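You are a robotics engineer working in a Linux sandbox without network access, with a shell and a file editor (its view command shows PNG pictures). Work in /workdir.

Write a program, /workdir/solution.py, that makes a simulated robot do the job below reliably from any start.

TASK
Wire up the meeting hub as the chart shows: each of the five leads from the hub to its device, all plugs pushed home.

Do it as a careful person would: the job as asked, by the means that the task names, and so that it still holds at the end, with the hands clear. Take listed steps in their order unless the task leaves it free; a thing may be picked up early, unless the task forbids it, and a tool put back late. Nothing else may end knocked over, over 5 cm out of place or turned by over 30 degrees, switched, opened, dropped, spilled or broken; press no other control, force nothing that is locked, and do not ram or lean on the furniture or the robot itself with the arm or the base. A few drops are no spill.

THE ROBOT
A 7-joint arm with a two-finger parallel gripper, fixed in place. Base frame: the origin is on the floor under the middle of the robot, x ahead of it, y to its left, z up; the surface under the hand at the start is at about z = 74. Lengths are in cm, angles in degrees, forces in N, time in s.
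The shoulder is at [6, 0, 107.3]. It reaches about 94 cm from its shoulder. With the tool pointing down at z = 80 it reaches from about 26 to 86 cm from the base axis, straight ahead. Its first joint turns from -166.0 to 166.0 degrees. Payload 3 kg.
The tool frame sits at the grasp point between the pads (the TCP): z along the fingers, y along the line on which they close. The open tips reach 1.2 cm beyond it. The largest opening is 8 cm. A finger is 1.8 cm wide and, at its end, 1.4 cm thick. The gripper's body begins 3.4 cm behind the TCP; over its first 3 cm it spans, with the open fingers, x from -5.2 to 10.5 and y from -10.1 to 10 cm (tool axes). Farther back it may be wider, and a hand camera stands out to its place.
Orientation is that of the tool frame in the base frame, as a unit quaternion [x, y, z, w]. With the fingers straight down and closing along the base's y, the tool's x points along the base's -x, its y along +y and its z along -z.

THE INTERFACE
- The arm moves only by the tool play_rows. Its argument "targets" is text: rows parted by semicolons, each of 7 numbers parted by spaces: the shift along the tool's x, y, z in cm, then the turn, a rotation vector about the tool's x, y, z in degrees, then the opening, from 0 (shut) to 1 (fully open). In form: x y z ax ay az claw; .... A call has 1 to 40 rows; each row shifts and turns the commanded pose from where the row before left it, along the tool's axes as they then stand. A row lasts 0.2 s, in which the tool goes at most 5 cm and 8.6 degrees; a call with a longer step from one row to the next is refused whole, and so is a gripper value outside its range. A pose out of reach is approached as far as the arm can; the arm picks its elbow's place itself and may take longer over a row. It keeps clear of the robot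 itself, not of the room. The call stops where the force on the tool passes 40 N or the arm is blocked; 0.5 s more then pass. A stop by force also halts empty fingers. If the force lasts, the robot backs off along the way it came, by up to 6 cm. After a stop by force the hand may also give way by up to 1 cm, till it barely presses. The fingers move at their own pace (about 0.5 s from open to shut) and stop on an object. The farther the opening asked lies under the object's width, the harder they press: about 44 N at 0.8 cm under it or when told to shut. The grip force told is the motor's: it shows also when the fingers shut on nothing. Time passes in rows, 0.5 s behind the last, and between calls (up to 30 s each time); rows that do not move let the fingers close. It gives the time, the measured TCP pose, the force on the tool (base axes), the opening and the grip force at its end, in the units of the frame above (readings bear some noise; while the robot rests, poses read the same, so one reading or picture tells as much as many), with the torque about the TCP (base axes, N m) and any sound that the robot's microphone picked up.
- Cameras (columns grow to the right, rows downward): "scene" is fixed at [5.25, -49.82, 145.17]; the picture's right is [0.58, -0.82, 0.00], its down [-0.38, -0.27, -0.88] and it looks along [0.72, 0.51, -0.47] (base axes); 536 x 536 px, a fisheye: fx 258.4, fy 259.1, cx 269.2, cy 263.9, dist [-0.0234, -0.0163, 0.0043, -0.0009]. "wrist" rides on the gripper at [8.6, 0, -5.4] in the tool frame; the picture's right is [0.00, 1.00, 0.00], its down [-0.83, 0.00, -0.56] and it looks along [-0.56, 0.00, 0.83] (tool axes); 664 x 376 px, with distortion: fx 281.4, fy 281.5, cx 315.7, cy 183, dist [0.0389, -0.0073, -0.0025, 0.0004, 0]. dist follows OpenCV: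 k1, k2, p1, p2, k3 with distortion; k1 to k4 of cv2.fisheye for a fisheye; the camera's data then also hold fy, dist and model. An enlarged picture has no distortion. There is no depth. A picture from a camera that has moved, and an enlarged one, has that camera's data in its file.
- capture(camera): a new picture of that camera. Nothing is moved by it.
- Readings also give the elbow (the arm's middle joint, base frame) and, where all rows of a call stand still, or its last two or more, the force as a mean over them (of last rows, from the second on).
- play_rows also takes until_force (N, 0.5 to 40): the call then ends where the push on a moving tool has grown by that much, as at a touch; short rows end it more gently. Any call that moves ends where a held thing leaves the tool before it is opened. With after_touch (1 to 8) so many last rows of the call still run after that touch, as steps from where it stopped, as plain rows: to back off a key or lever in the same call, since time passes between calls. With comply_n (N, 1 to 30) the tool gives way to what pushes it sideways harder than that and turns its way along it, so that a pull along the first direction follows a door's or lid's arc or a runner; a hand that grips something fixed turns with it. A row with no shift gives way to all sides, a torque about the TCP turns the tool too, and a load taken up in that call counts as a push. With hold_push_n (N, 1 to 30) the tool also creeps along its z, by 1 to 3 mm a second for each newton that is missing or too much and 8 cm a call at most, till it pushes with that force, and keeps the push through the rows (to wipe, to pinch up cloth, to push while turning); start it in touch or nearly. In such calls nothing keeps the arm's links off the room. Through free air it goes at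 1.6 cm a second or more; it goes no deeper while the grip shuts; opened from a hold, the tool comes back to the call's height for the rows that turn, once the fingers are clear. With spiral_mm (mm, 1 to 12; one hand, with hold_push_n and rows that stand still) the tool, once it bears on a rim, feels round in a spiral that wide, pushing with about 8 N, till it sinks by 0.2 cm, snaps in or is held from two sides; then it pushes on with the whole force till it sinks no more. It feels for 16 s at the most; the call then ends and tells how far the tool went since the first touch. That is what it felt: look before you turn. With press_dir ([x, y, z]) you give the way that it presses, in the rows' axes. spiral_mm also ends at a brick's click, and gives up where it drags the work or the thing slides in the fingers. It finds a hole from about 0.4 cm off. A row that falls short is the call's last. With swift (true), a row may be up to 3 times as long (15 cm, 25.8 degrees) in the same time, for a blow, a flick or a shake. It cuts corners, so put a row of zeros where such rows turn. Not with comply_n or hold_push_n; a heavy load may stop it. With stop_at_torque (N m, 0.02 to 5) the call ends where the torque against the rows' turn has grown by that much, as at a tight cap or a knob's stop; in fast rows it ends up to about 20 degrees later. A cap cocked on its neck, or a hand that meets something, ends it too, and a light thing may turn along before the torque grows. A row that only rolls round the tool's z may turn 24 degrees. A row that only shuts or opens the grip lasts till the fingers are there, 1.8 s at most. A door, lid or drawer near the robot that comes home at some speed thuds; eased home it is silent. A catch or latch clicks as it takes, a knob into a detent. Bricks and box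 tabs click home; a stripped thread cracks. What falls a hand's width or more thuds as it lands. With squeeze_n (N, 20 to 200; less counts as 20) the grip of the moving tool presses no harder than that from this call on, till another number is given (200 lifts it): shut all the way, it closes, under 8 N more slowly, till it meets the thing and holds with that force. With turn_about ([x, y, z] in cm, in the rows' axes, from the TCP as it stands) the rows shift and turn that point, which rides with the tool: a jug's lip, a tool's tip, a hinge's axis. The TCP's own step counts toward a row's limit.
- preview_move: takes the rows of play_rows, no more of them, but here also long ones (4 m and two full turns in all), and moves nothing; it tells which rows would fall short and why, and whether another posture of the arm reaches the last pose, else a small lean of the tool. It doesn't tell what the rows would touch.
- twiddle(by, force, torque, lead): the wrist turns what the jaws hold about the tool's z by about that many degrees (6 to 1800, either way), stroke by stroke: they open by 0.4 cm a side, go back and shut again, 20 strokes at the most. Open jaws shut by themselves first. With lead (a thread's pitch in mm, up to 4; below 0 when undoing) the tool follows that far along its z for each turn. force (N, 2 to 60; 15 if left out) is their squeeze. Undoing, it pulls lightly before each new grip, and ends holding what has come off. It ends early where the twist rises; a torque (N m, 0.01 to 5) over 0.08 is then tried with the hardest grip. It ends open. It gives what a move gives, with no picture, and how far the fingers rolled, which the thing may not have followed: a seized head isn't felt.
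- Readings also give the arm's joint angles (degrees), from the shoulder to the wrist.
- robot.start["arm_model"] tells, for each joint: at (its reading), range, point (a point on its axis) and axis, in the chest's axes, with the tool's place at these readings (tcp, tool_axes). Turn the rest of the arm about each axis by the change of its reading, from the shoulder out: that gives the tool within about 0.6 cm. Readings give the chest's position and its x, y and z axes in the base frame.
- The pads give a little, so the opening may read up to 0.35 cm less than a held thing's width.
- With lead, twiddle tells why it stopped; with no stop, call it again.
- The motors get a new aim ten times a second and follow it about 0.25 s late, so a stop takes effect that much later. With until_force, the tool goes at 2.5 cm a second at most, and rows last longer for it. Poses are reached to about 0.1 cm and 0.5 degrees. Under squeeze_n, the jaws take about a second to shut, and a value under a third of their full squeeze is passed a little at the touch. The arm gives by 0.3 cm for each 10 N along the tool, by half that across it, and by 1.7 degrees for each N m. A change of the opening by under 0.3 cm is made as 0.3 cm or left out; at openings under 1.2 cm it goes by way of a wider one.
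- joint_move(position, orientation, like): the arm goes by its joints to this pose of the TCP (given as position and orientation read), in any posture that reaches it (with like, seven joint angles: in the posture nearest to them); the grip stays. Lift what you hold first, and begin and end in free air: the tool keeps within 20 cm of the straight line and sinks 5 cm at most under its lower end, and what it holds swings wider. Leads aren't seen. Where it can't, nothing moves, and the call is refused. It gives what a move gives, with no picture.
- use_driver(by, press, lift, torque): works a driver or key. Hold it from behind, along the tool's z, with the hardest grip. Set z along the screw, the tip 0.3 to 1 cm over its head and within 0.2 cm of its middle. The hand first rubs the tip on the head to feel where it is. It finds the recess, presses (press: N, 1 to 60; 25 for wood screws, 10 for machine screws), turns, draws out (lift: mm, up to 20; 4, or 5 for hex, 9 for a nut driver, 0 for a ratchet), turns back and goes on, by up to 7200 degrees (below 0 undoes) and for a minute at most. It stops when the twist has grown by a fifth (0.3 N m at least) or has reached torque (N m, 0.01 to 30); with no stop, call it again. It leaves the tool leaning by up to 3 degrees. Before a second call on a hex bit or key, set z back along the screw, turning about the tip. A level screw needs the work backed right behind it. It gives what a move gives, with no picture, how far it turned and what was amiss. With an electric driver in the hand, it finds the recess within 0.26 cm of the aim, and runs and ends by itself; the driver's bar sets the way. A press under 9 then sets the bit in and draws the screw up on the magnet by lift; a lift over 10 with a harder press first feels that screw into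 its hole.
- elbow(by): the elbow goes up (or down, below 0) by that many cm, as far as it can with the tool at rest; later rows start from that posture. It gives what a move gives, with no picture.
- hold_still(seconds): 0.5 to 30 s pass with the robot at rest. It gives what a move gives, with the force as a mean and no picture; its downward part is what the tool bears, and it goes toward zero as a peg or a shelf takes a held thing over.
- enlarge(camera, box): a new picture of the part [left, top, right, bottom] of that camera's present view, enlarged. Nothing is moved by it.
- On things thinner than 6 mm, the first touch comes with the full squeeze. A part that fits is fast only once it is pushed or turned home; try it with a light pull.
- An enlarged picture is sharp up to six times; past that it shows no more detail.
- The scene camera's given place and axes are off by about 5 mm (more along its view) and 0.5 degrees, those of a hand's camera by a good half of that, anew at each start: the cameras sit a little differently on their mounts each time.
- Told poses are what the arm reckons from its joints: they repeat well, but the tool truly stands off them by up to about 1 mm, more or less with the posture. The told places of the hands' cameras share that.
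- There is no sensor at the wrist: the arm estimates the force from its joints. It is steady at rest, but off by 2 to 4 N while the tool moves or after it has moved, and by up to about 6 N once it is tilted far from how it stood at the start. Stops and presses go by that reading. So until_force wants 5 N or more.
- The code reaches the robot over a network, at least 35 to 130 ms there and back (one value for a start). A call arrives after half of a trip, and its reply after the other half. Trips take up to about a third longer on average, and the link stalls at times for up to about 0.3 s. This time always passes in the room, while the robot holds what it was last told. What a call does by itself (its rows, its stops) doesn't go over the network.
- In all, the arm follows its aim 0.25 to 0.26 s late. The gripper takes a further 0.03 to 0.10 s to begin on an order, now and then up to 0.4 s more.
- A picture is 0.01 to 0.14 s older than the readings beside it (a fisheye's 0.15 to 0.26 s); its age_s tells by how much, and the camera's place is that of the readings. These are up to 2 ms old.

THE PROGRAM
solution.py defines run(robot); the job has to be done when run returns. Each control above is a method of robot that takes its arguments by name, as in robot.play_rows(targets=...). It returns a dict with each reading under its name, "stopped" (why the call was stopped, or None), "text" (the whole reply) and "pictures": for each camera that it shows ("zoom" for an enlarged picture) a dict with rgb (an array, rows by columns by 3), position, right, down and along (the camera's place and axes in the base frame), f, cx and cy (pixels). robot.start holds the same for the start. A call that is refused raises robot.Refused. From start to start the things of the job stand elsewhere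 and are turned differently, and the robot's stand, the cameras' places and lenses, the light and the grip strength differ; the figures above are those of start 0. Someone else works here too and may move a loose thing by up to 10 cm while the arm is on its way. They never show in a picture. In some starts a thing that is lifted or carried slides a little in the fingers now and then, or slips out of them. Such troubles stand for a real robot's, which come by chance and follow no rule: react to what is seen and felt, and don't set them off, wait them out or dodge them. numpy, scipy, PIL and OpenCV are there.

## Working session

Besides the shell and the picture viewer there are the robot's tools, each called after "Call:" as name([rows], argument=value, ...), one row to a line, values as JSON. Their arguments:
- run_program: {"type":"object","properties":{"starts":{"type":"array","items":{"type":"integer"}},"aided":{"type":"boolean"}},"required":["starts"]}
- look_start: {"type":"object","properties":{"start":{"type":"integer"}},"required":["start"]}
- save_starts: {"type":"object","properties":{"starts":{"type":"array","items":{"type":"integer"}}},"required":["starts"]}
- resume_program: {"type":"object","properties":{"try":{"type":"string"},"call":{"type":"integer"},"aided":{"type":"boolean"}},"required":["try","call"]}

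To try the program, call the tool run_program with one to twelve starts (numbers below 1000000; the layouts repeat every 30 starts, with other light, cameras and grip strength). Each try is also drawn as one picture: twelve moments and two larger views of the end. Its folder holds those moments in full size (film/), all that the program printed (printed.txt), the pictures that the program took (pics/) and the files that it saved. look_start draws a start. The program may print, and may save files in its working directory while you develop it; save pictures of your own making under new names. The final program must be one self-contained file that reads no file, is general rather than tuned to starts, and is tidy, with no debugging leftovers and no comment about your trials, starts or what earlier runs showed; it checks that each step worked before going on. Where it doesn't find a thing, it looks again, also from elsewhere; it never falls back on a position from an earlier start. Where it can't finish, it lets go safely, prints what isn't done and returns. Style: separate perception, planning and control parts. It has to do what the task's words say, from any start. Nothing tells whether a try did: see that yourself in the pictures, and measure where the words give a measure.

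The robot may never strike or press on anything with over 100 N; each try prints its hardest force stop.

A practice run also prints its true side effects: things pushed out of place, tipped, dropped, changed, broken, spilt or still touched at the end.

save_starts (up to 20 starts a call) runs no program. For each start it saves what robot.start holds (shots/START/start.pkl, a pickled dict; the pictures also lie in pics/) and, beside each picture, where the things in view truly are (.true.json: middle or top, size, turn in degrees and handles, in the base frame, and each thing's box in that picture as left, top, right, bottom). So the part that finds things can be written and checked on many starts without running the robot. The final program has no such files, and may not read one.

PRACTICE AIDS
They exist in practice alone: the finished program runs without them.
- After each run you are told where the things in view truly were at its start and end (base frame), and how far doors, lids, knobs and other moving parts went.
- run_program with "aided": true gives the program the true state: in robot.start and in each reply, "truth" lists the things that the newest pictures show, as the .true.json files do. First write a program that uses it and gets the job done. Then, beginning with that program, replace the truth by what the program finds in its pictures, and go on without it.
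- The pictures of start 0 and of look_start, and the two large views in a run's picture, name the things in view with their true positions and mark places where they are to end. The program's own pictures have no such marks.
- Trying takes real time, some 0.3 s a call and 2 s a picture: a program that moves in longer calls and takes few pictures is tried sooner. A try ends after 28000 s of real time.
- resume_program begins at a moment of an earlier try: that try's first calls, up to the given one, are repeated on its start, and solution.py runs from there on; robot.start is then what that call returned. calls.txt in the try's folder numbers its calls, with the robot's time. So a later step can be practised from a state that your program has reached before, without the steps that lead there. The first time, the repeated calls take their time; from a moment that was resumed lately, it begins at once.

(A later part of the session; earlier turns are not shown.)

Call:
run_program(starts=[121,123,125,129,132,137,140,143,144,146,149,139])

```text
start 121: the program ran to its end; ended at 7 s after 15 calls; force stops 0; side effects: none; picture: runs/007_start121/film.png
truly, at the start (base frame, cm): green lead middle [50.6, 31.8, 74.3]; green plug middle [65.4, 29.0, 74.6], turned -122.0 degrees; green plug middle [59.6, 19.6, 74.6], turned -122.0 degrees; red lead middle [42.4, 40.6, 74.3]; red plug middle [57.1, 44.0, 74.6], turned -98.0 degrees; red plug middle [55.5, 33.2, 74.6], turned -98.0 degrees; orange lead middle [44.2, -14.6, 74.3]; orange plug middle [56.4, -5.6, 74.6], turned -75.0 degrees; orange plug middle [59.3, -16.2, 74.6], turned -75.0 degrees; white lead middle [50.4, 11.4, 74.2]; white plug middle [65.3, 10.7, 74.5], turned -114.0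 degrees; white plug middle [60.8, 0.7, 74.5], turned -114.0 degrees; yellow lead middle [43.7, -18.3, 74.4]; yellow plug middle [57.2, -11.5, 74.6], turned -85.0 degrees; yellow plug middle [58.2, -22.4, 74.6], turned -85.0 degrees
truly, at the end (base frame, cm): green lead middle [50.6, 31.8, 74.3]; green plug middle [65.4, 29.0, 74.6], turned -122.0 degrees; green plug middle [59.6, 19.6, 74.6], turned -122.0 degrees; red lead middle [42.4, 40.6, 74.3]; red plug middle [57.1, 44.0, 74.6], turned -98.0 degrees; red plug middle [55.5, 33.2, 74.6], turned -98.0 degrees; orange lead middle [44.2, -14.6, 74.3]; orange plug middle [56.4, -5.6, 74.6], turned -75.0 degrees; orange plug middle [59.3, -16.2, 74.6], turned -75.0 degrees; white lead middle [50.4, 11.4, 74.2]; white plug middle [65.3, 10.7, 74.5], turned -114.0 degrees; white plug middle [60.8, 0.7, 74.5], turned -114.0 degrees; yellow lead middle [43.7, -18.3, 74.4]; yellow plug middle [57.2, -11.5, 74.6], turned -85.0 degrees; yellow plug middle [58.2, -22.4, 74.6], turned -85.0 degrees
go [ 22.    38.11 102.  ] -> [21.99, 38.13, 101.99] dR [ 0.01 -0.19  0.01] F [1.9, -0.7, 0.6] w 8.01 None t 2.4 [57.7, -25.5, 10.5, 156.2, 4.8, 36.9, 4.2]
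shot full (376, 664, 3) 281.4 315.7 183.0 wall 0.8
shot z (377, 664, 3) 673.2 739.6 126.1 wall 0.4
shot z (377, 664, 3) 672.9 294.1 126.2 wall 0.4
shot z (377, 664, 3) 674.2 -148.9 126.1 wall 0.5
go [ 38.11  22.   102.  ] -> [38.14, 21.96, 102.01] dR [-0.09  0.33 -0.05] F [0.8, 0.1, 1.0] w 8.01 None t 4.6 [36.9, -30.0, -2.6, 159.9, -3.4, 38.5, 6.9]
shot full (376, 664, 3) 281.4 315.7 183.0 wall 0.7
shot z (377, 664, 3) 673.2 739.6 126.1 wall 0.4
shot z (377, 664, 3) 672.9 294.1 126.2 wall 0.4
shot z (377, 664, 3) 674.2 -148.9 126.1 wall 0.5
go [ 44.   0. 102.] -> [43.98, -0.02, 102.1] dR [-0.11 -0.06  0.01] F [1.7, 1.1, 1.3] w 8.01 None t 6.7 [12.4, -33.0, -13.7, 161.4, -11.7, 39.3, 8.4]
shot full (376, 664, 3) 281.4 315.7 183.0 wall 0.8
shot z (377, 664, 3) 673.2 739.6 126.1 wall 0.4
shot z (377, 664, 3) 672.9 294.1 126.2 wall 0.5
shot z (377, 664, 3) 674.2 -148.9 126.1 wall 0.5

start 123: the program ran to its end; ended at 6 s after 15 calls; force stops 0; side effects: none; picture: runs/007_start123/film.png
truly, at the start (base frame, cm): green lead middle [16.9, 45.9, 74.3]; green plug middle [26.2, 57.8, 74.6], turned -57.0 degrees; green plug middle [32.4, 47.6, 74.6], turned -59.0 degrees; red lead middle [1.0, 62.9, 74.3]; red plug middle [5.1, 77.5, 74.6], turned -37.0 degrees; red plug middle [13.8, 70.9, 74.6], turned -37.0 degrees; orange lead middle [38.4, 33.0, 74.3]; orange plug middle [45.6, 46.3, 74.6], turned -50.0 degrees; orange plug middle [52.7, 38.0, 74.6], turned -50.0 degrees; white lead middle [24.8, 35.8, 74.3]; white plug middle [26.7, 49.6, 74.5], turned -39.0 degrees; white plug middle [38.0, 45.0, 74.5], turned -34.0 degrees; yellow lead middle [44.1, 12.7, 74.2]; yellow plug middle [49.3, 26.9, 74.6], turned -42.0 degrees; yellow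 plug middle [57.5, 19.6, 74.6], turned -41.0 degrees
truly, at the end (base frame, cm): green lead middle [16.9, 45.9, 74.3]; green plug middle [26.2, 57.8, 74.6], turned -57.0 degrees; green plug middle [32.4, 47.6, 74.6], turned -59.0 degrees; red lead middle [1.0, 62.9, 74.3]; red plug middle [5.1, 77.5, 74.6], turned -37.0 degrees; red plug middle [13.8, 70.9, 74.6], turned -37.0 degrees; orange lead middle [38.4, 33.0, 74.3]; orange plug middle [45.6, 46.3, 74.6], turned -50.0 degrees; orange plug middle [52.7, 38.0, 74.6], turned -50.0 degrees; white lead middle [24.8, 35.8, 74.3]; white plug middle [26.7, 49.6, 74.5], turned -39.0 degrees; white plug middle [38.0, 45.0, 74.5], turned -34.0 degrees; yellow lead middle [44.1, 12.7, 74.2]; yellow plug middle [49.3, 26.9, 74.6], turned -42.0 degrees; yellow plug middle [57.5, 19.6, 74.6], turned -41.0 degrees
go [ 44.   0. 102.] -> [43.98, -0.01, 102.01] dR [-0.02  0.29 -0.23] F [2.2, -0.2, 0.8] w 8.0 None t 1.3 [5.4, -32.1, -5.9, 161.3, -5.0, 39.0, 3.3]
shot full (376, 664, 3) 281.4 315.7 183.0 wall 0.7
shot z (377, 664, 3) 673.2 739.6 126.1 wall 0.4
shot z (377, 664, 3) 672.9 294.1 126.2 wall 0.4
shot z (377, 664, 3) 674.2 -148.9 126.1 wall 0.4
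go [ 38.11  22.   102.  ] -> [38.22, 22.03, 101.96] dR [ 0.4  -0.03  0.24] F [0.7, -0.7, 0.3] w 8.0 None t 3.4 [27.9, -30.0, 7.3, 159.9, 3.8, 38.0, 2.3]
shot full (376, 664, 3) 281.4 315.7 183.0 wall 0.9
shot z (377, 664, 3) 673.2 739.6 126.1 wall 0.4
shot z (377, 664, 3) 672.9 294.1 126.2 wall 0.4
shot z (377, 664, 3) 674.2 -148.9 126.1 wall 0.4
go [ 22.    38.11 102.  ] -> [21.93, 38.07, 102.12] dR [-0.07 -0.5   0.02] F [1.0, -0.3, -1.1] w 8.0 None t 5.7 [49.2, -26.9, 19.6, 156.3, 11.7, 37.3, -0.8]
shot full (376, 664, 3) 281.4 315.7 183.0 wall 0.8
shot z (377, 664, 3) 673.2 739.6 126.1 wall 0.4
shot z (377, 664, 3) 672.9 294.1 126.2 wall 0.4
shot z (377, 664, 3) 674.2 -148.9 126.1 wall 0.3

start 125: the program ran to its end; ended at 7 s after 15 calls; force stops 0; side effects: none; picture: runs/007_start125/film.png
truly, at the start (base frame, cm): green lead middle [44.6, 39.6, 74.4]; green plug middle [59.8, 42.8, 74.6], turned -96.0 degrees; green plug middle [57.3, 32.2, 74.6], turned -98.0 degrees; red lead middle [31.3, 46.5, 74.0]; red plug middle [42.5, 56.3, 74.6], turned -69.0 degrees; red plug middle [46.6, 46.1, 74.6], turned -72.0 degrees; orange lead middle [41.2, 0.1, 74.3]; orange plug middle [51.3, 11.4, 74.6], turned -63.0 degrees; orange plug middle [56.3, 1.6, 74.6], turned -63.0 degrees; white lead middle [40.2, 28.6, 74.3]; white plug middle [54.2, 27.9, 74.5], turned -120.0 degrees; white plug middle [51.1, 17.3, 74.5], turned -114.0 degrees; yellow lead middle [38.4, -16.1, 74.3]; yellow plug middle [51.4, -8.4, 74.6], turned -81.0 degrees; yellow plug middle [53.1, -19.2, 74.6], turned -81.0 degrees
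truly, at the end (base frame, cm): green lead middle [44.6, 39.6, 74.4]; green plug middle [59.8, 42.8, 74.6], turned -96.0 degrees; green plug middle [57.3, 32.2, 74.6], turned -98.0 degrees; red lead middle [31.3, 46.5, 74.0]; red plug middle [42.5, 56.3, 74.6], turned -69.0 degrees; red plug middle [46.6, 46.1, 74.6], turned -72.0 degrees; orange lead middle [41.2, 0.1, 74.3]; orange plug middle [51.3, 11.4, 74.6], turned -63.0 degrees; orange plug middle [56.3, 1.6, 74.6], turned -63.0 degrees; white lead middle [40.2, 28.6, 74.3]; white plug middle [54.2, 27.9, 74.5], turned -120.0 degrees; white plug middle [51.1, 17.3, 74.5], turned -114.0 degrees; yellow lead middle [38.4, -16.1, 74.3]; yellow plug middle [51.4, -8.4, 74.6], turned -81.0 degrees; yellow plug middle [53.1, -19.2, 74.6], turned -81.0 degrees
go [ 22.    38.11 102.  ] -> [22.03, 38.04, 101.95] dR [ 0.14 -0.23 -0.26] F [1.7, -1.2, -1.2] w 8.01 None t 2.4 [78.1, -25.6, -11.2, 156.1, -10.8, 37.4, 15.2]
shot full (376, 664, 3) 281.4 315.7 183.0 wall 0.9
shot z (377, 664, 3) 673.2 739.6 126.1 wall 0.5
shot z (377, 664, 3) 672.9 294.1 126.2 wall 0.5
shot z (377, 664, 3) 674.2 -148.9 126.1 wall 0.5
go [ 38.11  22.   102.  ] -> [38.03, 22.01, 102.06] dR [0.09 0.14 0.05] F [-0.8, 1.4, 0.8] w 8.01 None t 4.5 [55.2, -32.2, -22.0, 159.4, -19.8, 40.4, 19.1]
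shot full (376, 664, 3) 281.4 315.7 183.0 wall 0.7
shot z (377, 664, 3) 673.2 739.6 126.1 wall 0.5
shot z (377, 664, 3) 672.9 294.1 126.2 wall 0.5
shot z (377, 664, 3) 674.2 -148.9 126.1 wall 0.4
go [ 44.   0. 102.] -> [43.95, -0.08, 102.05] dR [-0.09 -0.05  0.24] F [1.7, 0.8, -2.3] w 8.01 None t 6.6 [30.0, -37.0, -32.6, 160.3, -28.4, 43.0, 20.7]
shot full (376, 664, 3) 281.4 315.7 183.0 wall 0.8
shot z (377, 664, 3) 673.2 739.6 126.1 wall 0.5
shot z (377, 664, 3) 672.9 294.1 126.2 wall 0.4
shot z (377, 664, 3) 674.2 -148.9 126.1 wall 0.4

start 129: the program ran to its end; ended at 6 s after 15 calls; force stops 0; side effects: none; picture: runs/007_start129/film.png
truly, at the start (base frame, cm): green lead middle [35.0, 26.4, 74.3]; green plug middle [48.9, 32.3, 74.6], turned -89.0 degrees; green plug middle [49.2, 21.3, 74.6], turned -89.0 degrees; red lead middle [26.9, 36.0, 74.1]; red plug middle [41.4, 40.3, 74.6], turned -95.0 degrees; red plug middle [40.5, 29.3, 74.6], turned -95.0 degrees; orange lead middle [37.1, -1.7, 74.3]; orange plug middle [48.1, 8.9, 74.6], turned -66.0 degrees; orange plug middle [52.2, -1.6, 74.6], turned -69.0 degrees; white lead middle [34.8, 11.4, 74.3]; white plug middle [50.4, 13.6, 74.5], turned -104.0 degrees; white plug middle [45.7, 1.8, 74.5], turned -103.0 degrees; yellow lead middle [35.1, -22.3, 74.3]; yellow plug middle [50.2, -21.9, 74.6], turned -110.0 degrees; yellow plug middle [46.5, -32.2, 74.6], turned -109.0 degrees; wiring chart middle [83.7, -1.6, 87.3], turned -89.0 degrees
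truly, at the end (base frame, cm): green lead middle [35.0, 26.4, 74.3]; green plug middle [48.9, 32.3, 74.6], turned -89.0 degrees; green plug middle [49.2, 21.3, 74.6], turned -89.0 degrees; red lead middle [26.9, 36.0, 74.1]; red plug middle [41.4, 40.3, 74.6], turned -95.0 degrees; red plug middle [40.5, 29.3, 74.6], turned -95.0 degrees; orange plug middle [48.1, 8.9, 74.6], turned -66.0 degrees; orange plug middle [52.2, -1.6, 74.6], turned -69.0 degrees; white lead middle [34.8, 11.4, 74.3]; white plug middle [50.4, 13.6, 74.5], turned -104.0 degrees; yellow lead middle [35.1, -22.3, 74.3]; yellow plug middle [50.2, -21.9, 74.6], turned -110.0 degrees; yellow plug middle [46.5, -32.2, 74.6], turned -109.0 degrees
go [ 44.   0. 102.] -> [43.93, -0.04, 101.98] dR [-0.02  0.29 -0.23] F [-0.2, 0.2, 0.3] w 8.0 None t 1.4 [7.5, -32.4, -8.3, 161.5, -7.0, 39.1, 4.9]
shot full (376, 664, 3) 281.4 315.7 183.0 wall 0.6
shot z (377, 664, 3) 673.2 739.6 126.1 wall 0.6
shot z (377, 664, 3) 672.9 294.1 126.2 wall 0.5
shot z (377, 664, 3) 674.2 -148.9 126.1 wall 0.5
go [ 38.11  22.   102.  ] -> [38.18, 22.1, 101.93] dR [ 0.66 -0.18  0.1 ] F [-0.6, 2.1, -0.1] w 8.0 None t 3.6 [29.9, -30.0, 5.4, 160.0, 1.6, 37.7, 3.9]
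shot full (376, 664, 3) 281.4 315.7 183.0 wall 0.7
shot z (377, 664, 3) 673.2 739.6 126.1 wall 0.4
shot z (377, 664, 3) 672.9 294.1 126.2 wall 0.4
shot z (377, 664, 3) 674.2 -148.9 126.1 wall 0.4
go [ 22.    38.11 102.  ] -> [22.01, 38.07, 102.19] dR [-0.28 -0.36  0.04] F [1.4, 1.8, -0.6] w 8.0 None t 5.8 [51.3, -26.6, 17.1, 156.2, 10.3, 37.4, 0.1]
shot full (376, 664, 3) 281.4 315.7 183.0 wall 0.8
shot z (377, 664, 3) 673.2 739.6 126.1 wall 0.4
shot z (377, 664, 3) 672.9 294.1 126.2 wall 0.4
shot z (377, 664, 3) 674.2 -148.9 126.1 wall 0.3

start 132: the program ran to its end; ended at 7 s after 15 calls; force stops 0; side effects: none; picture: runs/007_start132/film.png
truly, at the start (base frame, cm): green lead middle [16.0, 56.6, 74.3]; green plug middle [29.2, 64.2, 74.6], turned -81.0 degrees; green plug middle [30.8, 53.3, 74.6], turned -81.0 degrees; red lead middle [5.4, 71.6, 74.3]; red plug middle [16.6, 81.8, 74.6], turned -69.0 degrees; red plug middle [20.6, 71.5, 74.6], turned -69.0 degrees; orange lead middle [38.4, 34.8, 74.3]; orange plug middle [43.4, 49.0, 74.6], turned -44.0 degrees; orange plug middle [51.8, 41.9, 74.6], turned -41.0 degrees; white lead middle [31.3, 42.1, 74.3]; white plug middle [40.3, 54.6, 74.5], turned -55.0 degrees; white plug middle [45.6, 44.4, 74.5], turned -54.0 degrees; yellow lead middle [51.9, 21.6, 74.3]; yellow plug middle [65.1, 28.9, 74.6], turned -82.0 degrees; yellow plug middle [66.6, 18.0, 74.6], turned -82.0 degrees
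truly, at the end (base frame, cm): green lead middle [16.0, 56.6, 74.3]; green plug middle [29.2, 64.2, 74.6], turned -81.0 degrees; green plug middle [30.8, 53.3, 74.6], turned -81.0 degrees; red lead middle [5.4, 71.6, 74.3]; red plug middle [16.6, 81.8, 74.6], turned -69.0 degrees; red plug middle [20.6, 71.5, 74.6], turned -69.0 degrees; orange lead middle [38.4, 34.8, 74.3]; orange plug middle [43.4, 49.0, 74.6], turned -44.0 degrees; orange plug middle [51.8, 41.9, 74.6], turned -41.0 degrees; white lead middle [31.3, 42.1, 74.3]; white plug middle [40.3, 54.6, 74.5], turned -55.0 degrees; white plug middle [45.6, 44.4, 74.5], turned -54.0 degrees; yellow lead middle [51.9, 21.6, 74.3]; yellow plug middle [65.1, 28.9, 74.6], turned -82.0 degrees; yellow plug middle [66.6, 18.0, 74.6], turned -82.0 degrees
go [ 22.    38.11 102.  ] -> [21.98, 38.1, 102.03] dR [-0.29  0.05 -0.32] F [-0.9, -1.3, 0.5] w 8.0 None t 2.4 [71.3, -25.2, -4.0, 156.1, -5.0, 37.3, 10.9]
shot full (376, 664, 3) 281.4 315.7 183.0 wall 0.8
shot z (377, 664, 3) 673.2 739.6 126.1 wall 0.5
shot z (377, 664, 3) 672.9 294.1 126.2 wall 0.5
shot z (377, 664, 3) 674.2 -148.9 126.1 wall 0.4
go [ 38.11  22.   102.  ] -> [37.98, 21.84, 102.03] dR [ 0.45 -0.13  0.48] F [-0.8, 0.2, 1.0] w 8.0 None t 4.5 [48.5, -31.4, -15.0, 160.1, -14.6, 39.1, 15.7]
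shot full (376, 664, 3) 281.4 315.7 183.0 wall 0.6
shot z (377, 664, 3) 673.2 739.6 126.1 wall 0.5
shot z (377, 664, 3) 672.9 294.1 126.2 wall 0.5
shot z (377, 664, 3) 674.2 -148.9 126.1 wall 0.5
go [ 44.   0. 102.] -> [44.08, 0.0, 101.91] dR [-0.28  0.18 -0.43] F [-0.5, -1.0, -0.3] w 8.0 None t 6.6 [26.1, -35.2, -28.3, 160.4, -24.0, 41.7, 17.0]
shot full (376, 664, 3) 281.4 315.7 183.0 wall 1.1
shot z (377, 664, 3) 673.2 739.6 126.1 wall 0.4
shot z (377, 664, 3) 672.9 294.1 126.2 wall 0.4
shot z (377, 664, 3) 674.2 -148.9 126.1 wall 0.3

start 137: the program ran to its end; ended at 8 s after 15 calls; force stops 0; side effects: none; picture: runs/007_start137/film.png
truly, at the start (base frame, cm): green lead middle [16.7, 61.7, 74.3]; green plug middle [21.5, 76.1, 74.6], turned -40.0 degrees; green plug middle [30.0, 69.1, 74.6], turned -40.0 degrees; red lead middle [-4.1, 48.6, 74.0]; red plug middle [-2.8, 63.7, 74.6], turned -26.0 degrees; red plug middle [7.1, 58.8, 74.6], turned -26.0 degrees; orange lead middle [32.9, 24.7, 74.3]; orange plug middle [39.0, 38.6, 74.6], turned -44.0 degrees; orange plug middle [46.9, 30.9, 74.6], turned -44.0 degrees; white lead middle [23.5, 33.6, 74.2]; white plug middle [26.5, 48.2, 74.5], turned -33.0 degrees; white plug middle [35.7, 42.2, 74.5], turned -33.0 degrees; yellow lead middle [33.8, 16.8, 74.3]; yellow plug middle [40.6, 30.2, 74.6], turned -48.0 degrees; yellow plug middle [47.9, 22.0, 74.6], turned -48.0 degrees
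truly, at the end (base frame, cm): green lead middle [16.7, 61.7, 74.3]; green plug middle [21.5, 76.1, 74.6], turned -40.0 degrees; red lead middle [-4.1, 48.6, 74.0]; red plug middle [-2.8, 63.7, 74.6], turned -26.0 degrees; red plug middle [7.1, 58.8, 74.6], turned -26.0 degrees; orange lead middle [32.9, 24.7, 74.3]; orange plug middle [39.0, 38.6, 74.6], turned -44.0 degrees; orange plug middle [46.9, 30.9, 74.6], turned -44.0 degrees; white lead middle [23.5, 33.6, 74.2]; white plug middle [26.5, 48.2, 74.5], turned -33.0 degrees; white plug middle [35.7, 42.2, 74.5], turned -33.0 degrees; yellow lead middle [33.8, 16.8, 74.3]; yellow plug middle [40.6, 30.2, 74.6], turned -48.0 degrees; yellow plug middle [47.9, 22.0, 74.6], turned -48.0 degrees
go [ 22.    38.11 102.  ] -> [22.01, 38.09, 101.98] dR [-0.37 -0.   -0.05] F [-0.2, -2.2, -1.2] w 8.01 None t 2.4 [79.5, -25.7, -12.7, 156.0, -11.0, 37.7, 15.3]
shot full (376, 664, 3) 281.4 315.7 183.0 wall 1.1
shot z (377, 664, 3) 673.2 739.6 126.1 wall 0.5
shot z (377, 664, 3) 672.9 294.1 126.2 wall 0.5
shot z (377, 664, 3) 674.2 -148.9 126.1 wall 0.4
go [ 38.11  22.   102.  ] -> [38.07, 21.94, 102.14] dR [ 0.06 -0.23 -0.09] F [0.8, -2.3, -0.7] w 8.01 None t 5.0 [55.9, -32.5, -22.9, 159.5, -20.6, 40.3, 19.5]
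shot full (376, 664, 3) 281.4 315.7 183.0 wall 0.6
shot z (377, 664, 3) 673.2 739.6 126.1 wall 0.7
shot z (377, 664, 3) 672.9 294.1 126.2 wall 0.4
shot z (377, 664, 3) 674.2 -148.9 126.1 wall 0.4
go [ 44.   0. 102.] -> [43.89, 0.0, 102.13] dR [0.24 0.07 0.09] F [1.8, -1.4, -0.3] w 8.01 None t 7.5 [31.9, -37.9, -34.2, 160.2, -30.5, 44.1, 22.2]
shot full (376, 664, 3) 281.4 315.7 183.0 wall 0.6
shot z (377, 664, 3) 673.2 739.6 126.1 wall 0.5
shot z (377, 664, 3) 672.9 294.1 126.2 wall 0.4
shot z (377, 664, 3) 674.2 -148.9 126.1 wall 0.4

start 140: the program ran to its end; ended at 8 s after 15 calls; force stops 0; side effects: none; picture: runs/007_start140/film.png
truly, at the start (base frame, cm): green lead middle [15.3, 37.1, 74.1]; red lead middle [14.1, 51.3, 74.4]; orange lead middle [42.6, 26.6, 74.3]; orange plug middle [44.3, 41.7, 74.6], turned -27.0 degrees; orange plug middle [54.0, 36.6, 74.6], turned -27.0 degrees; white lead middle [23.0, 44.4, 74.3]; white plug middle [35.1, 53.1, 74.5], turned -75.0 degrees; white plug middle [37.9, 42.5, 74.5], turned -73.0 degrees; yellow lead middle [66.0, 20.5, 74.3]; yellow plug middle [79.3, 27.7, 74.6], turned -40.0 degrees
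truly, at the end (base frame, cm): green lead middle [15.3, 37.1, 74.1]; red lead middle [14.1, 51.3, 74.4]; orange lead middle [42.6, 26.6, 74.3]; orange plug middle [54.0, 36.6, 74.6], turned -27.0 degrees; white lead middle [23.0, 44.4, 74.3]; yellow lead middle [66.0, 20.5, 74.3]; yellow plug middle [71.0, 34.8, 74.6], turned -40.0 degrees; yellow plug middle [79.3, 27.7, 74.6], turned -40.0 degrees
go [ 22.    38.11 102.  ] -> [21.95, 38.09, 101.96] dR [ 0.3  -0.02 -0.12] F [-1.6, -1.2, -0.2] w 7.99 None t 2.4 [63.1, -25.2, 4.9, 156.2, 0.5, 37.0, 7.2]
shot full (376, 664, 3) 281.4 315.7 183.0 wall 0.8
shot z (377, 664, 3) 673.2 739.6 126.1 wall 0.5
shot z (377, 664, 3) 672.9 294.1 126.2 wall 0.5
shot z (377, 664, 3) 674.2 -148.9 126.1 wall 0.5
go [ 38.11  22.   102.  ] -> [38.18, 22.01, 101.87] dR [-0.38  0.13  0.1 ] F [-3.1, -0.4, -1.0] w 7.99 None t 4.9 [41.8, -30.0, -8.0, 159.9, -7.3, 38.1, 9.9]
shot full (376, 664, 3) 281.4 315.7 183.0 wall 0.6
shot z (377, 664, 3) 673.2 739.6 126.1 wall 0.8
shot z (377, 664, 3) 672.9 294.1 126.2 wall 0.5
shot z (377, 664, 3) 674.2 -148.9 126.1 wall 0.5
go [ 44.   0. 102.] -> [43.91, -0.06, 102.08] dR [ 0.04 -0.05  0.34] F [-2.0, -1.3, -0.2] w 7.99 None t 7.3 [17.9, -34.0, -19.7, 161.2, -17.0, 40.3, 12.6]
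shot full (376, 664, 3) 281.4 315.7 183.0 wall 0.6
shot z (377, 664, 3) 673.2 739.6 126.1 wall 0.5
shot z (377, 664, 3) 672.9 294.1 126.2 wall 0.4
shot z (377, 664, 3) 674.2 -148.9 126.1 wall 0.4

start 143: the program ran to its end; ended at 8 s after 15 calls; force stops 0; side effects: none; picture: runs/007_start143/film.png
truly, at the start (base frame, cm): green lead middle [59.4, 25.8, 74.3]; green plug middle [73.0, 32.7, 74.6], turned -85.0 degrees; green plug middle [73.9, 21.7, 74.6], turned -85.0 degrees; red lead middle [47.5, 29.2, 74.3]; red plug middle [61.5, 35.0, 74.6], turned -88.0 degrees; red plug middle [61.8, 24.0, 74.6], turned -90.0 degrees; orange lead middle [43.5, -8.0, 74.3]; orange plug middle [55.1, 1.3, 74.6], turned -77.0 degrees; orange plug middle [58.8, -9.2, 74.6], turned -73.0 degrees; white lead middle [49.7, -7.4, 74.3]; white plug middle [62.7, 0.7, 74.5], turned -78.0 degrees; white plug middle [64.0, -10.0, 74.5], turned -79.0 degrees; yellow lead middle [54.0, -19.6, 74.4]; yellow plug middle [69.2, -19.9, 74.6], turned -107.0 degrees; yellow plug middle [64.7, -30.0, 74.6], turned -114.0 degrees
truly, at the end (base frame, cm): green lead middle [59.4, 25.8, 74.3]; green plug middle [73.0, 32.7, 74.6], turned -85.0 degrees; green plug middle [73.9, 21.7, 74.6], turned -85.0 degrees; red lead middle [47.5, 29.2, 74.3]; red plug middle [61.5, 35.0, 74.6], turned -88.0 degrees; red plug middle [61.8, 24.0, 74.6], turned -90.0 degrees; orange lead middle [43.5, -8.0, 74.3]; orange plug middle [55.1, 1.3, 74.6], turned -77.0 degrees; white lead middle [49.7, -7.4, 74.3]; white plug middle [62.7, 0.7, 74.5], turned -78.0 degrees; white plug middle [64.0, -10.0, 74.5], turned -79.0 degrees; yellow lead middle [54.0, -19.6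, 74.4]
go [ 44.   0. 102.] -> [43.94, 0.05, 101.95] dR [ 0.11  0.07 -0.01] F [-0.1, -0.3, -0.1] w 7.99 None t 2.5 [15.2, -33.2, -16.6, 161.3, -14.5, 39.6, 10.7]
shot full (376, 664, 3) 281.4 315.7 183.0 wall 0.7
shot z (377, 664, 3) 673.2 739.6 126.1 wall 0.6
shot z (377, 664, 3) 672.9 294.1 126.2 wall 0.4
shot z (377, 664, 3) 674.2 -148.9 126.1 wall 0.5
go [ 38.11  22.   102.  ] -> [38.09, 22.01, 102.04] dR [ 0.15 -0.08  0.04] F [-0.1, 0.0, 0.5] w 7.99 None t 5.1 [39.1, -30.3, -4.7, 160.1, -5.6, 38.2, 8.8]
shot full (376, 664, 3) 281.4 315.7 183.0 wall 0.9
shot z (377, 664, 3) 673.2 739.6 126.1 wall 0.5
shot z (377, 664, 3) 672.9 294.1 126.2 wall 0.4
shot z (377, 664, 3) 674.2 -148.9 126.1 wall 0.4
go [ 22.    38.11 102.  ] -> [21.93, 38.05, 102.1] dR [-0.03  0.06 -0.24] F [0.1, 0.2, -0.3] w 7.99 None t 7.6 [61.5, -25.6, 6.5, 156.2, 2.1, 37.3, 6.0]
shot full (376, 664, 3) 281.4 315.7 183.0 wall 0.6
shot z (377, 664, 3) 673.2 739.6 126.1 wall 0.4
shot z (377, 664, 3) 672.9 294.1 126.2 wall 0.4
shot z (377, 664, 3) 674.2 -148.9 126.1 wall 0.4

start 144: the program ran to its end; ended at 7 s after 15 calls; force stops 0; side effects: none; picture: runs/007_start144/film.png
truly, at the start (base frame, cm): green lead middle [51.2, 35.1, 74.4]; green plug middle [66.1, 37.3, 74.6], turned -103.0 degrees; green plug middle [63.8, 26.7, 74.6], turned -106.0 degrees; red lead middle [50.6, 38.9, 74.5]; red plug middle [59.8, 52.2, 74.6], turned -51.0 degrees; red plug middle [64.7, 41.3, 74.7], turned -51.0 degrees; orange lead middle [54.7, 8.3, 74.3]; orange plug middle [68.3, 14.9, 74.6], turned -85.0 degrees; orange plug middle [69.2, 3.9, 74.6], turned -85.0 degrees; white lead middle [52.5, 24.2, 74.3]; white plug middle [66.8, 20.7, 74.5], turned -120.0 degrees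; white plug middle [60.6, 11.6, 74.5], turned -126.0 degrees; yellow lead middle [51.8, -13.3, 74.3]; yellow plug middle [66.8, -15.4, 74.6], turned -119.0 degrees; yellow plug middle [61.4, -25.0, 74.6], turned -119.0 degrees
truly, at the end (base frame, cm): green lead middle [51.2, 35.1, 74.4]; green plug middle [66.1, 37.3, 74.6], turned -103.0 degrees; green plug middle [63.8, 26.7, 74.6], turned -106.0 degrees; red lead middle [50.6, 38.9, 74.5]; red plug middle [59.8, 52.2, 74.6], turned -51.0 degrees; red plug middle [64.7, 41.3, 74.7], turned -51.0 degrees; orange lead middle [54.7, 8.3, 74.3]; orange plug middle [68.3, 14.9, 74.6], turned -85.0 degrees; orange plug middle [69.2, 3.9, 74.6], turned -85.0 degrees; white lead middle [52.5, 24.2, 74.3]; white plug middle [66.8, 20.7, 74.5], turned -120.0 degrees; white plug middle [60.6, 11.6, 74.5], turned -126.0 degrees; yellow lead middle [51.8, -13.3, 74.3]; yellow plug middle [66.8, -15.4, 74.6], turned -119.0 degrees; yellow plug middle [61.4, -25.0, 74.6], turned -119.0 degrees
go [ 22.    38.11 102.  ] -> [21.98, 38.16, 101.95] dR [-0.08  0.17 -0.18] F [0.0, -0.9, 0.0] w 8.0 None t 2.4 [68.1, -24.9, -0.5, 156.0, -2.9, 37.3, 9.6]
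shot full (376, 664, 3) 281.4 315.7 183.0 wall 0.8
shot z (377, 664, 3) 673.2 739.6 126.1 wall 0.4
shot z (377, 664, 3) 672.9 294.1 126.2 wall 0.5
shot z (377, 664, 3) 674.2 -148.9 126.1 wall 0.3
go [ 38.11  22.   102.  ] -> [38.07, 21.86, 102.03] dR [-0.04 -0.26  0.03] F [0.1, -0.3, -0.4] w 8.0 None t 4.6 [46.0, -31.0, -12.5, 160.1, -11.8, 38.6, 13.1]
shot full (376, 664, 3) 281.4 315.7 183.0 wall 0.5
shot z (377, 664, 3) 673.2 739.6 126.1 wall 0.6
shot z (377, 664, 3) 672.9 294.1 126.2 wall 0.4
shot z (377, 664, 3) 674.2 -148.9 126.1 wall 0.4
go [ 44.   0. 102.] -> [43.94, -0.04, 102.08] dR [ 0.23  0.18 -0.02] F [-0.8, -0.7, -0.7] w 8.0 None t 7.0 [22.9, -34.9, -24.9, 160.8, -21.8, 41.4, 15.8]
shot full (376, 664, 3) 281.4 315.7 183.0 wall 0.7
shot z (377, 664, 3) 673.2 739.6 126.1 wall 0.5
shot z (377, 664, 3) 672.9 294.1 126.2 wall 0.5
shot z (377, 664, 3) 674.2 -148.9 126.1 wall 0.5

start 146: the program ran to its end; ended at 7 s after 15 calls; force stops 0; side effects: none; picture: runs/007_start146/film.png
truly, at the start (base frame, cm): green lead middle [28.2, 38.4, 74.3]; green plug middle [32.3, 52.9, 74.6], turned -34.0 degrees; green plug middle [41.2, 46.4, 74.6], turned -38.0 degrees; red lead middle [24.4, 61.0, 74.3]; red plug middle [28.4, 75.6, 74.6], turned -36.0 degrees; red plug middle [37.3, 69.1, 74.6], turned -36.0 degrees; orange lead middle [51.4, 22.3, 74.3]; orange plug middle [50.2, 37.3, 74.6], turned -17.0 degrees; orange plug middle [60.7, 34.2, 74.6], turned -17.0 degrees; white lead middle [30.2, 47.4, 74.3]; white plug middle [30.0, 62.5, 74.5], turned -18.0 degrees; white plug middle [40.7, 58.0, 74.5], turned -23.0 degrees; yellow lead middle [46.6, 11.4, 73.9]; yellow plug middle [54.1, 24.4, 74.6], turned -51.0 degrees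; yellow plug middle [61.1, 15.8, 74.6], turned -50.0 degrees
truly, at the end (base frame, cm): green lead middle [28.2, 38.4, 74.3]; red lead middle [24.4, 61.0, 74.3]; orange lead middle [51.4, 22.3, 74.3]; orange plug middle [50.2, 37.3, 74.6], turned -17.0 degrees; orange plug middle [60.7, 34.2, 74.6], turned -17.0 degrees; white lead middle [30.2, 47.4, 74.3]; yellow lead middle [46.6, 11.4, 73.9]; yellow plug middle [54.1, 24.4, 74.6], turned -51.0 degrees; yellow plug middle [61.1, 15.8, 74.6], turned -50.0 degrees
go [ 22.    38.11 102.  ] -> [21.98, 38.06, 102.05] dR [ 0.14 -0.23 -0.26] F [1.8, 1.1, 3.3] w 7.99 None t 2.4 [76.3, -25.6, -9.2, 156.2, -9.5, 37.4, 14.4]
shot full (376, 664, 3) 281.4 315.7 183.0 wall 1.1
shot z (377, 664, 3) 673.2 739.6 126.1 wall 0.6
shot z (377, 664, 3) 672.9 294.1 126.2 wall 0.5
shot z (377, 664, 3) 674.2 -148.9 126.1 wall 0.5
go [ 38.11  22.   102.  ] -> [38.08, 21.95, 101.9] dR [0.06 0.37 0.3 ] F [0.6, 0.4, 1.4] w 7.99 None t 4.5 [53.4, -31.6, -20.2, 159.5, -18.1, 40.0, 18.0]
shot full (376, 664, 3) 281.4 315.7 183.0 wall 0.7
shot z (377, 664, 3) 673.2 739.6 126.1 wall 0.5
shot z (377, 664, 3) 672.9 294.1 126.2 wall 0.4
shot z (377, 664, 3) 674.2 -148.9 126.1 wall 0.4
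go [ 44.   0. 102.] -> [43.98, 0.0, 101.98] dR [-0.22 -0.05  0.14] F [-1.8, 0.1, 1.3] w 7.99 None t 6.7 [28.8, -36.4, -31.2, 160.4, -27.1, 42.5, 19.7]
shot full (376, 664, 3) 281.4 315.7 183.0 wall 0.8
shot z (377, 664, 3) 673.2 739.6 126.1 wall 0.5
shot z (377, 664, 3) 672.9 294.1 126.2 wall 0.4
shot z (377, 664, 3) 674.2 -148.9 126.1 wall 0.4

start 149: the program ran to its end; ended at 7 s after 15 calls; force stops 0; side effects: none; picture: runs/007_start149/film.png
truly, at the start (base frame, cm): green lead middle [44.1, 17.7, 74.3]; green plug middle [56.8, 26.0, 74.6], turned -78.0 degrees; green plug middle [59.1, 15.3, 74.6], turned -78.0 degrees; red lead middle [43.2, 34.6, 74.3]; red plug middle [55.5, 43.5, 74.6], turned -75.0 degrees; red plug middle [58.3, 32.9, 74.6], turned -75.0 degrees; orange lead middle [46.5, -13.3, 74.3]; orange plug middle [61.3, -9.9, 74.6], turned -98.0 degrees; orange plug middle [59.6, -20.8, 74.6], turned -98.0 degrees; white lead middle [45.3, 11.2, 74.3]; white plug middle [60.2, 10.1, 74.5], turned -115.0 degrees; white plug middle [55.3, 0.3, 74.5], turned -115.0 degrees; yellow lead middle [38.2, -31.5, 74.2]; yellow plug middle [51.1, -23.7, 74.6], turned -80.0 degrees; yellow plug middle [53.0, -34.6, 74.6], turned -80.0 degrees
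truly, at the end (base frame, cm): green lead middle [44.1, 17.7, 74.3]; green plug middle [56.8, 26.0, 74.6], turned -78.0 degrees; green plug middle [59.1, 15.3, 74.6], turned -78.0 degrees; red lead middle [43.2, 34.6, 74.3]; red plug middle [55.5, 43.5, 74.6], turned -75.0 degrees; red plug middle [58.3, 32.9, 74.6], turned -75.0 degrees; orange lead middle [46.5, -13.3, 74.3]; orange plug middle [61.3, -9.9, 74.6], turned -98.0 degrees; orange plug middle [59.6, -20.8, 74.6], turned -98.0 degrees; white lead middle [45.3, 11.2, 74.3]; white plug middle [60.2, 10.1, 74.5], turned -115.0 degrees; white plug middle [55.3, 0.3, 74.5], turned -115.0 degrees; yellow lead middle [38.2, -31.5, 74.2]; yellow plug middle [51.1, -23.7, 74.6], turned -80.0 degrees; yellow plug middle [53.0, -34.6, 74.6], turned -80.0 degrees
go [ 44.   0. 102.] -> [43.94, -0.08, 102.0] dR [-0.22 -0.05  0.14] F [-0.4, 1.0, -0.6] w 8.0 None t 2.0 [12.9, -33.0, -14.3, 161.4, -12.1, 39.3, 8.7]
shot full (376, 664, 3) 281.4 315.7 183.0 wall 0.9
shot z (377, 664, 3) 673.2 739.6 126.1 wall 0.5
shot z (377, 664, 3) 672.9 294.1 126.2 wall 0.5
shot z (377, 664, 3) 674.2 -148.9 126.1 wall 0.5
go [ 38.11  22.   102.  ] -> [38.06, 22.06, 101.89] dR [0.14 0.39 0.04] F [-0.1, 0.0, -0.6] w 8.0 None t 4.2 [36.8, -29.8, -2.2, 159.8, -3.6, 38.4, 7.5]
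shot full (376, 664, 3) 281.4 315.7 183.0 wall 0.7
shot z (377, 664, 3) 673.2 739.6 126.1 wall 0.4
shot z (377, 664, 3) 672.9 294.1 126.2 wall 0.4
shot z (377, 664, 3) 674.2 -148.9 126.1 wall 0.4
go [ 22.    38.11 102.  ] -> [21.96, 38.05, 101.99] dR [ 0.06 -0.28 -0.1 ] F [-0.6, -0.6, 0.4] w 8.0 None t 6.6 [57.7, -25.7, 10.6, 156.4, 4.7, 36.9, 4.2]
shot full (376, 664, 3) 281.4 315.7 183.0 wall 0.8
shot z (377, 664, 3) 673.2 739.6 126.1 wall 0.4
shot z (377, 664, 3) 672.9 294.1 126.2 wall 0.4
shot z (377, 664, 3) 674.2 -148.9 126.1 wall 0.4

start 139: the program ran to its end; ended at 7 s after 15 calls; force stops 0; side effects: none; picture: runs/007_start139/film.png
truly, at the start (base frame, cm): green lead middle [36.5, 25.5, 74.3]; green plug middle [51.4, 22.9, 74.6], turned -121.0 degrees; green plug middle [45.8, 13.4, 74.6], turned -120.0 degrees; red lead middle [44.3, 28.4, 74.5]; red plug middle [54.7, 38.0, 74.6], turned -60.0 degrees; red plug middle [60.2, 28.5, 74.6], turned -60.0 degrees; orange lead middle [42.1, -10.8, 74.3]; orange plug middle [55.5, -3.7, 74.6], turned -84.0 degrees; orange plug middle [56.7, -14.7, 74.6], turned -84.0 degrees; white lead middle [40.3, 14.9, 74.2]; white plug middle [54.8, 17.6, 74.5], turned -102.0 degrees; white plug middle [53.0, 6.7, 74.5], turned -101.0 degrees; yellow lead middle [40.1, -29.9, 74.3]; yellow plug middle [55.2, -28.6, 74.6], turned -106.0 degrees; yellow plug middle [52.1, -39.1, 74.6], turned -106.0 degrees; wiring chart middle [83.3, -6.8, 87.3], turned -92.0 degrees
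truly, at the end (base frame, cm): green lead middle [36.5, 25.5, 74.3]; green plug middle [51.4, 22.9, 74.6], turned -121.0 degrees; red lead middle [44.3, 28.4, 74.5]; red plug middle [54.7, 38.0, 74.6], turned -60.0 degrees; red plug middle [60.2, 28.5, 74.6], turned -60.0 degrees; orange lead middle [42.1, -10.8, 74.3]; white lead middle [40.3, 14.9, 74.2]; yellow lead middle [40.1, -29.9, 74.3]; yellow plug middle [55.2, -28.6, 74.6], turned -106.0 degrees; yellow plug middle [52.1, -39.1, 74.6], turned -106.0 degrees
go [ 44.   0. 102.] -> [43.95, -0.03, 101.99] dR [0.   0.07 0.  ] F [0.0, 0.6, 0.5] w 8.01 None t 1.0 [2.8, -32.2, -3.0, 161.5, -2.7, 38.8, 1.9]
shot full (376, 664, 3) 281.4 315.7 183.0 wall 0.6
shot z (377, 664, 3) 673.2 739.6 126.1 wall 0.5
shot z (377, 664, 3) 672.9 294.1 126.2 wall 0.4
shot z (377, 664, 3) 674.2 -148.9 126.1 wall 0.5
go [ 38.11  22.   102.  ] -> [38.12, 22.05, 102.03] dR [ 0.11 -0.33  0.15] F [-0.6, -0.6, 0.8] w 8.01 None t 3.5 [25.8, -30.5, 9.7, 160.1, 6.2, 37.9, 0.4]
shot full (376, 664, 3) 281.4 315.7 183.0 wall 0.7
shot z (377, 664, 3) 673.2 739.6 126.1 wall 0.5
shot z (377, 664, 3) 672.9 294.1 126.2 wall 0.4
shot z (377, 664, 3) 674.2 -148.9 126.1 wall 0.4
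go [ 22.    38.11 102.  ] -> [21.95, 38.07, 102.01] dR [-0.17  0.37  0.09] F [1.3, -0.4, 1.7] w 8.01 None t 6.1 [46.7, -26.8, 22.0, 155.6, 13.6, 38.5, -2.3]
shot full (376, 664, 3) 281.4 315.7 183.0 wall 0.8
shot z (377, 664, 3) 673.2 739.6 126.1 wall 0.4
shot z (377, 664, 3) 672.9 294.1 126.2 wall 0.4
shot z (377, 664, 3) 674.2 -148.9 126.1 wall 0.4
```

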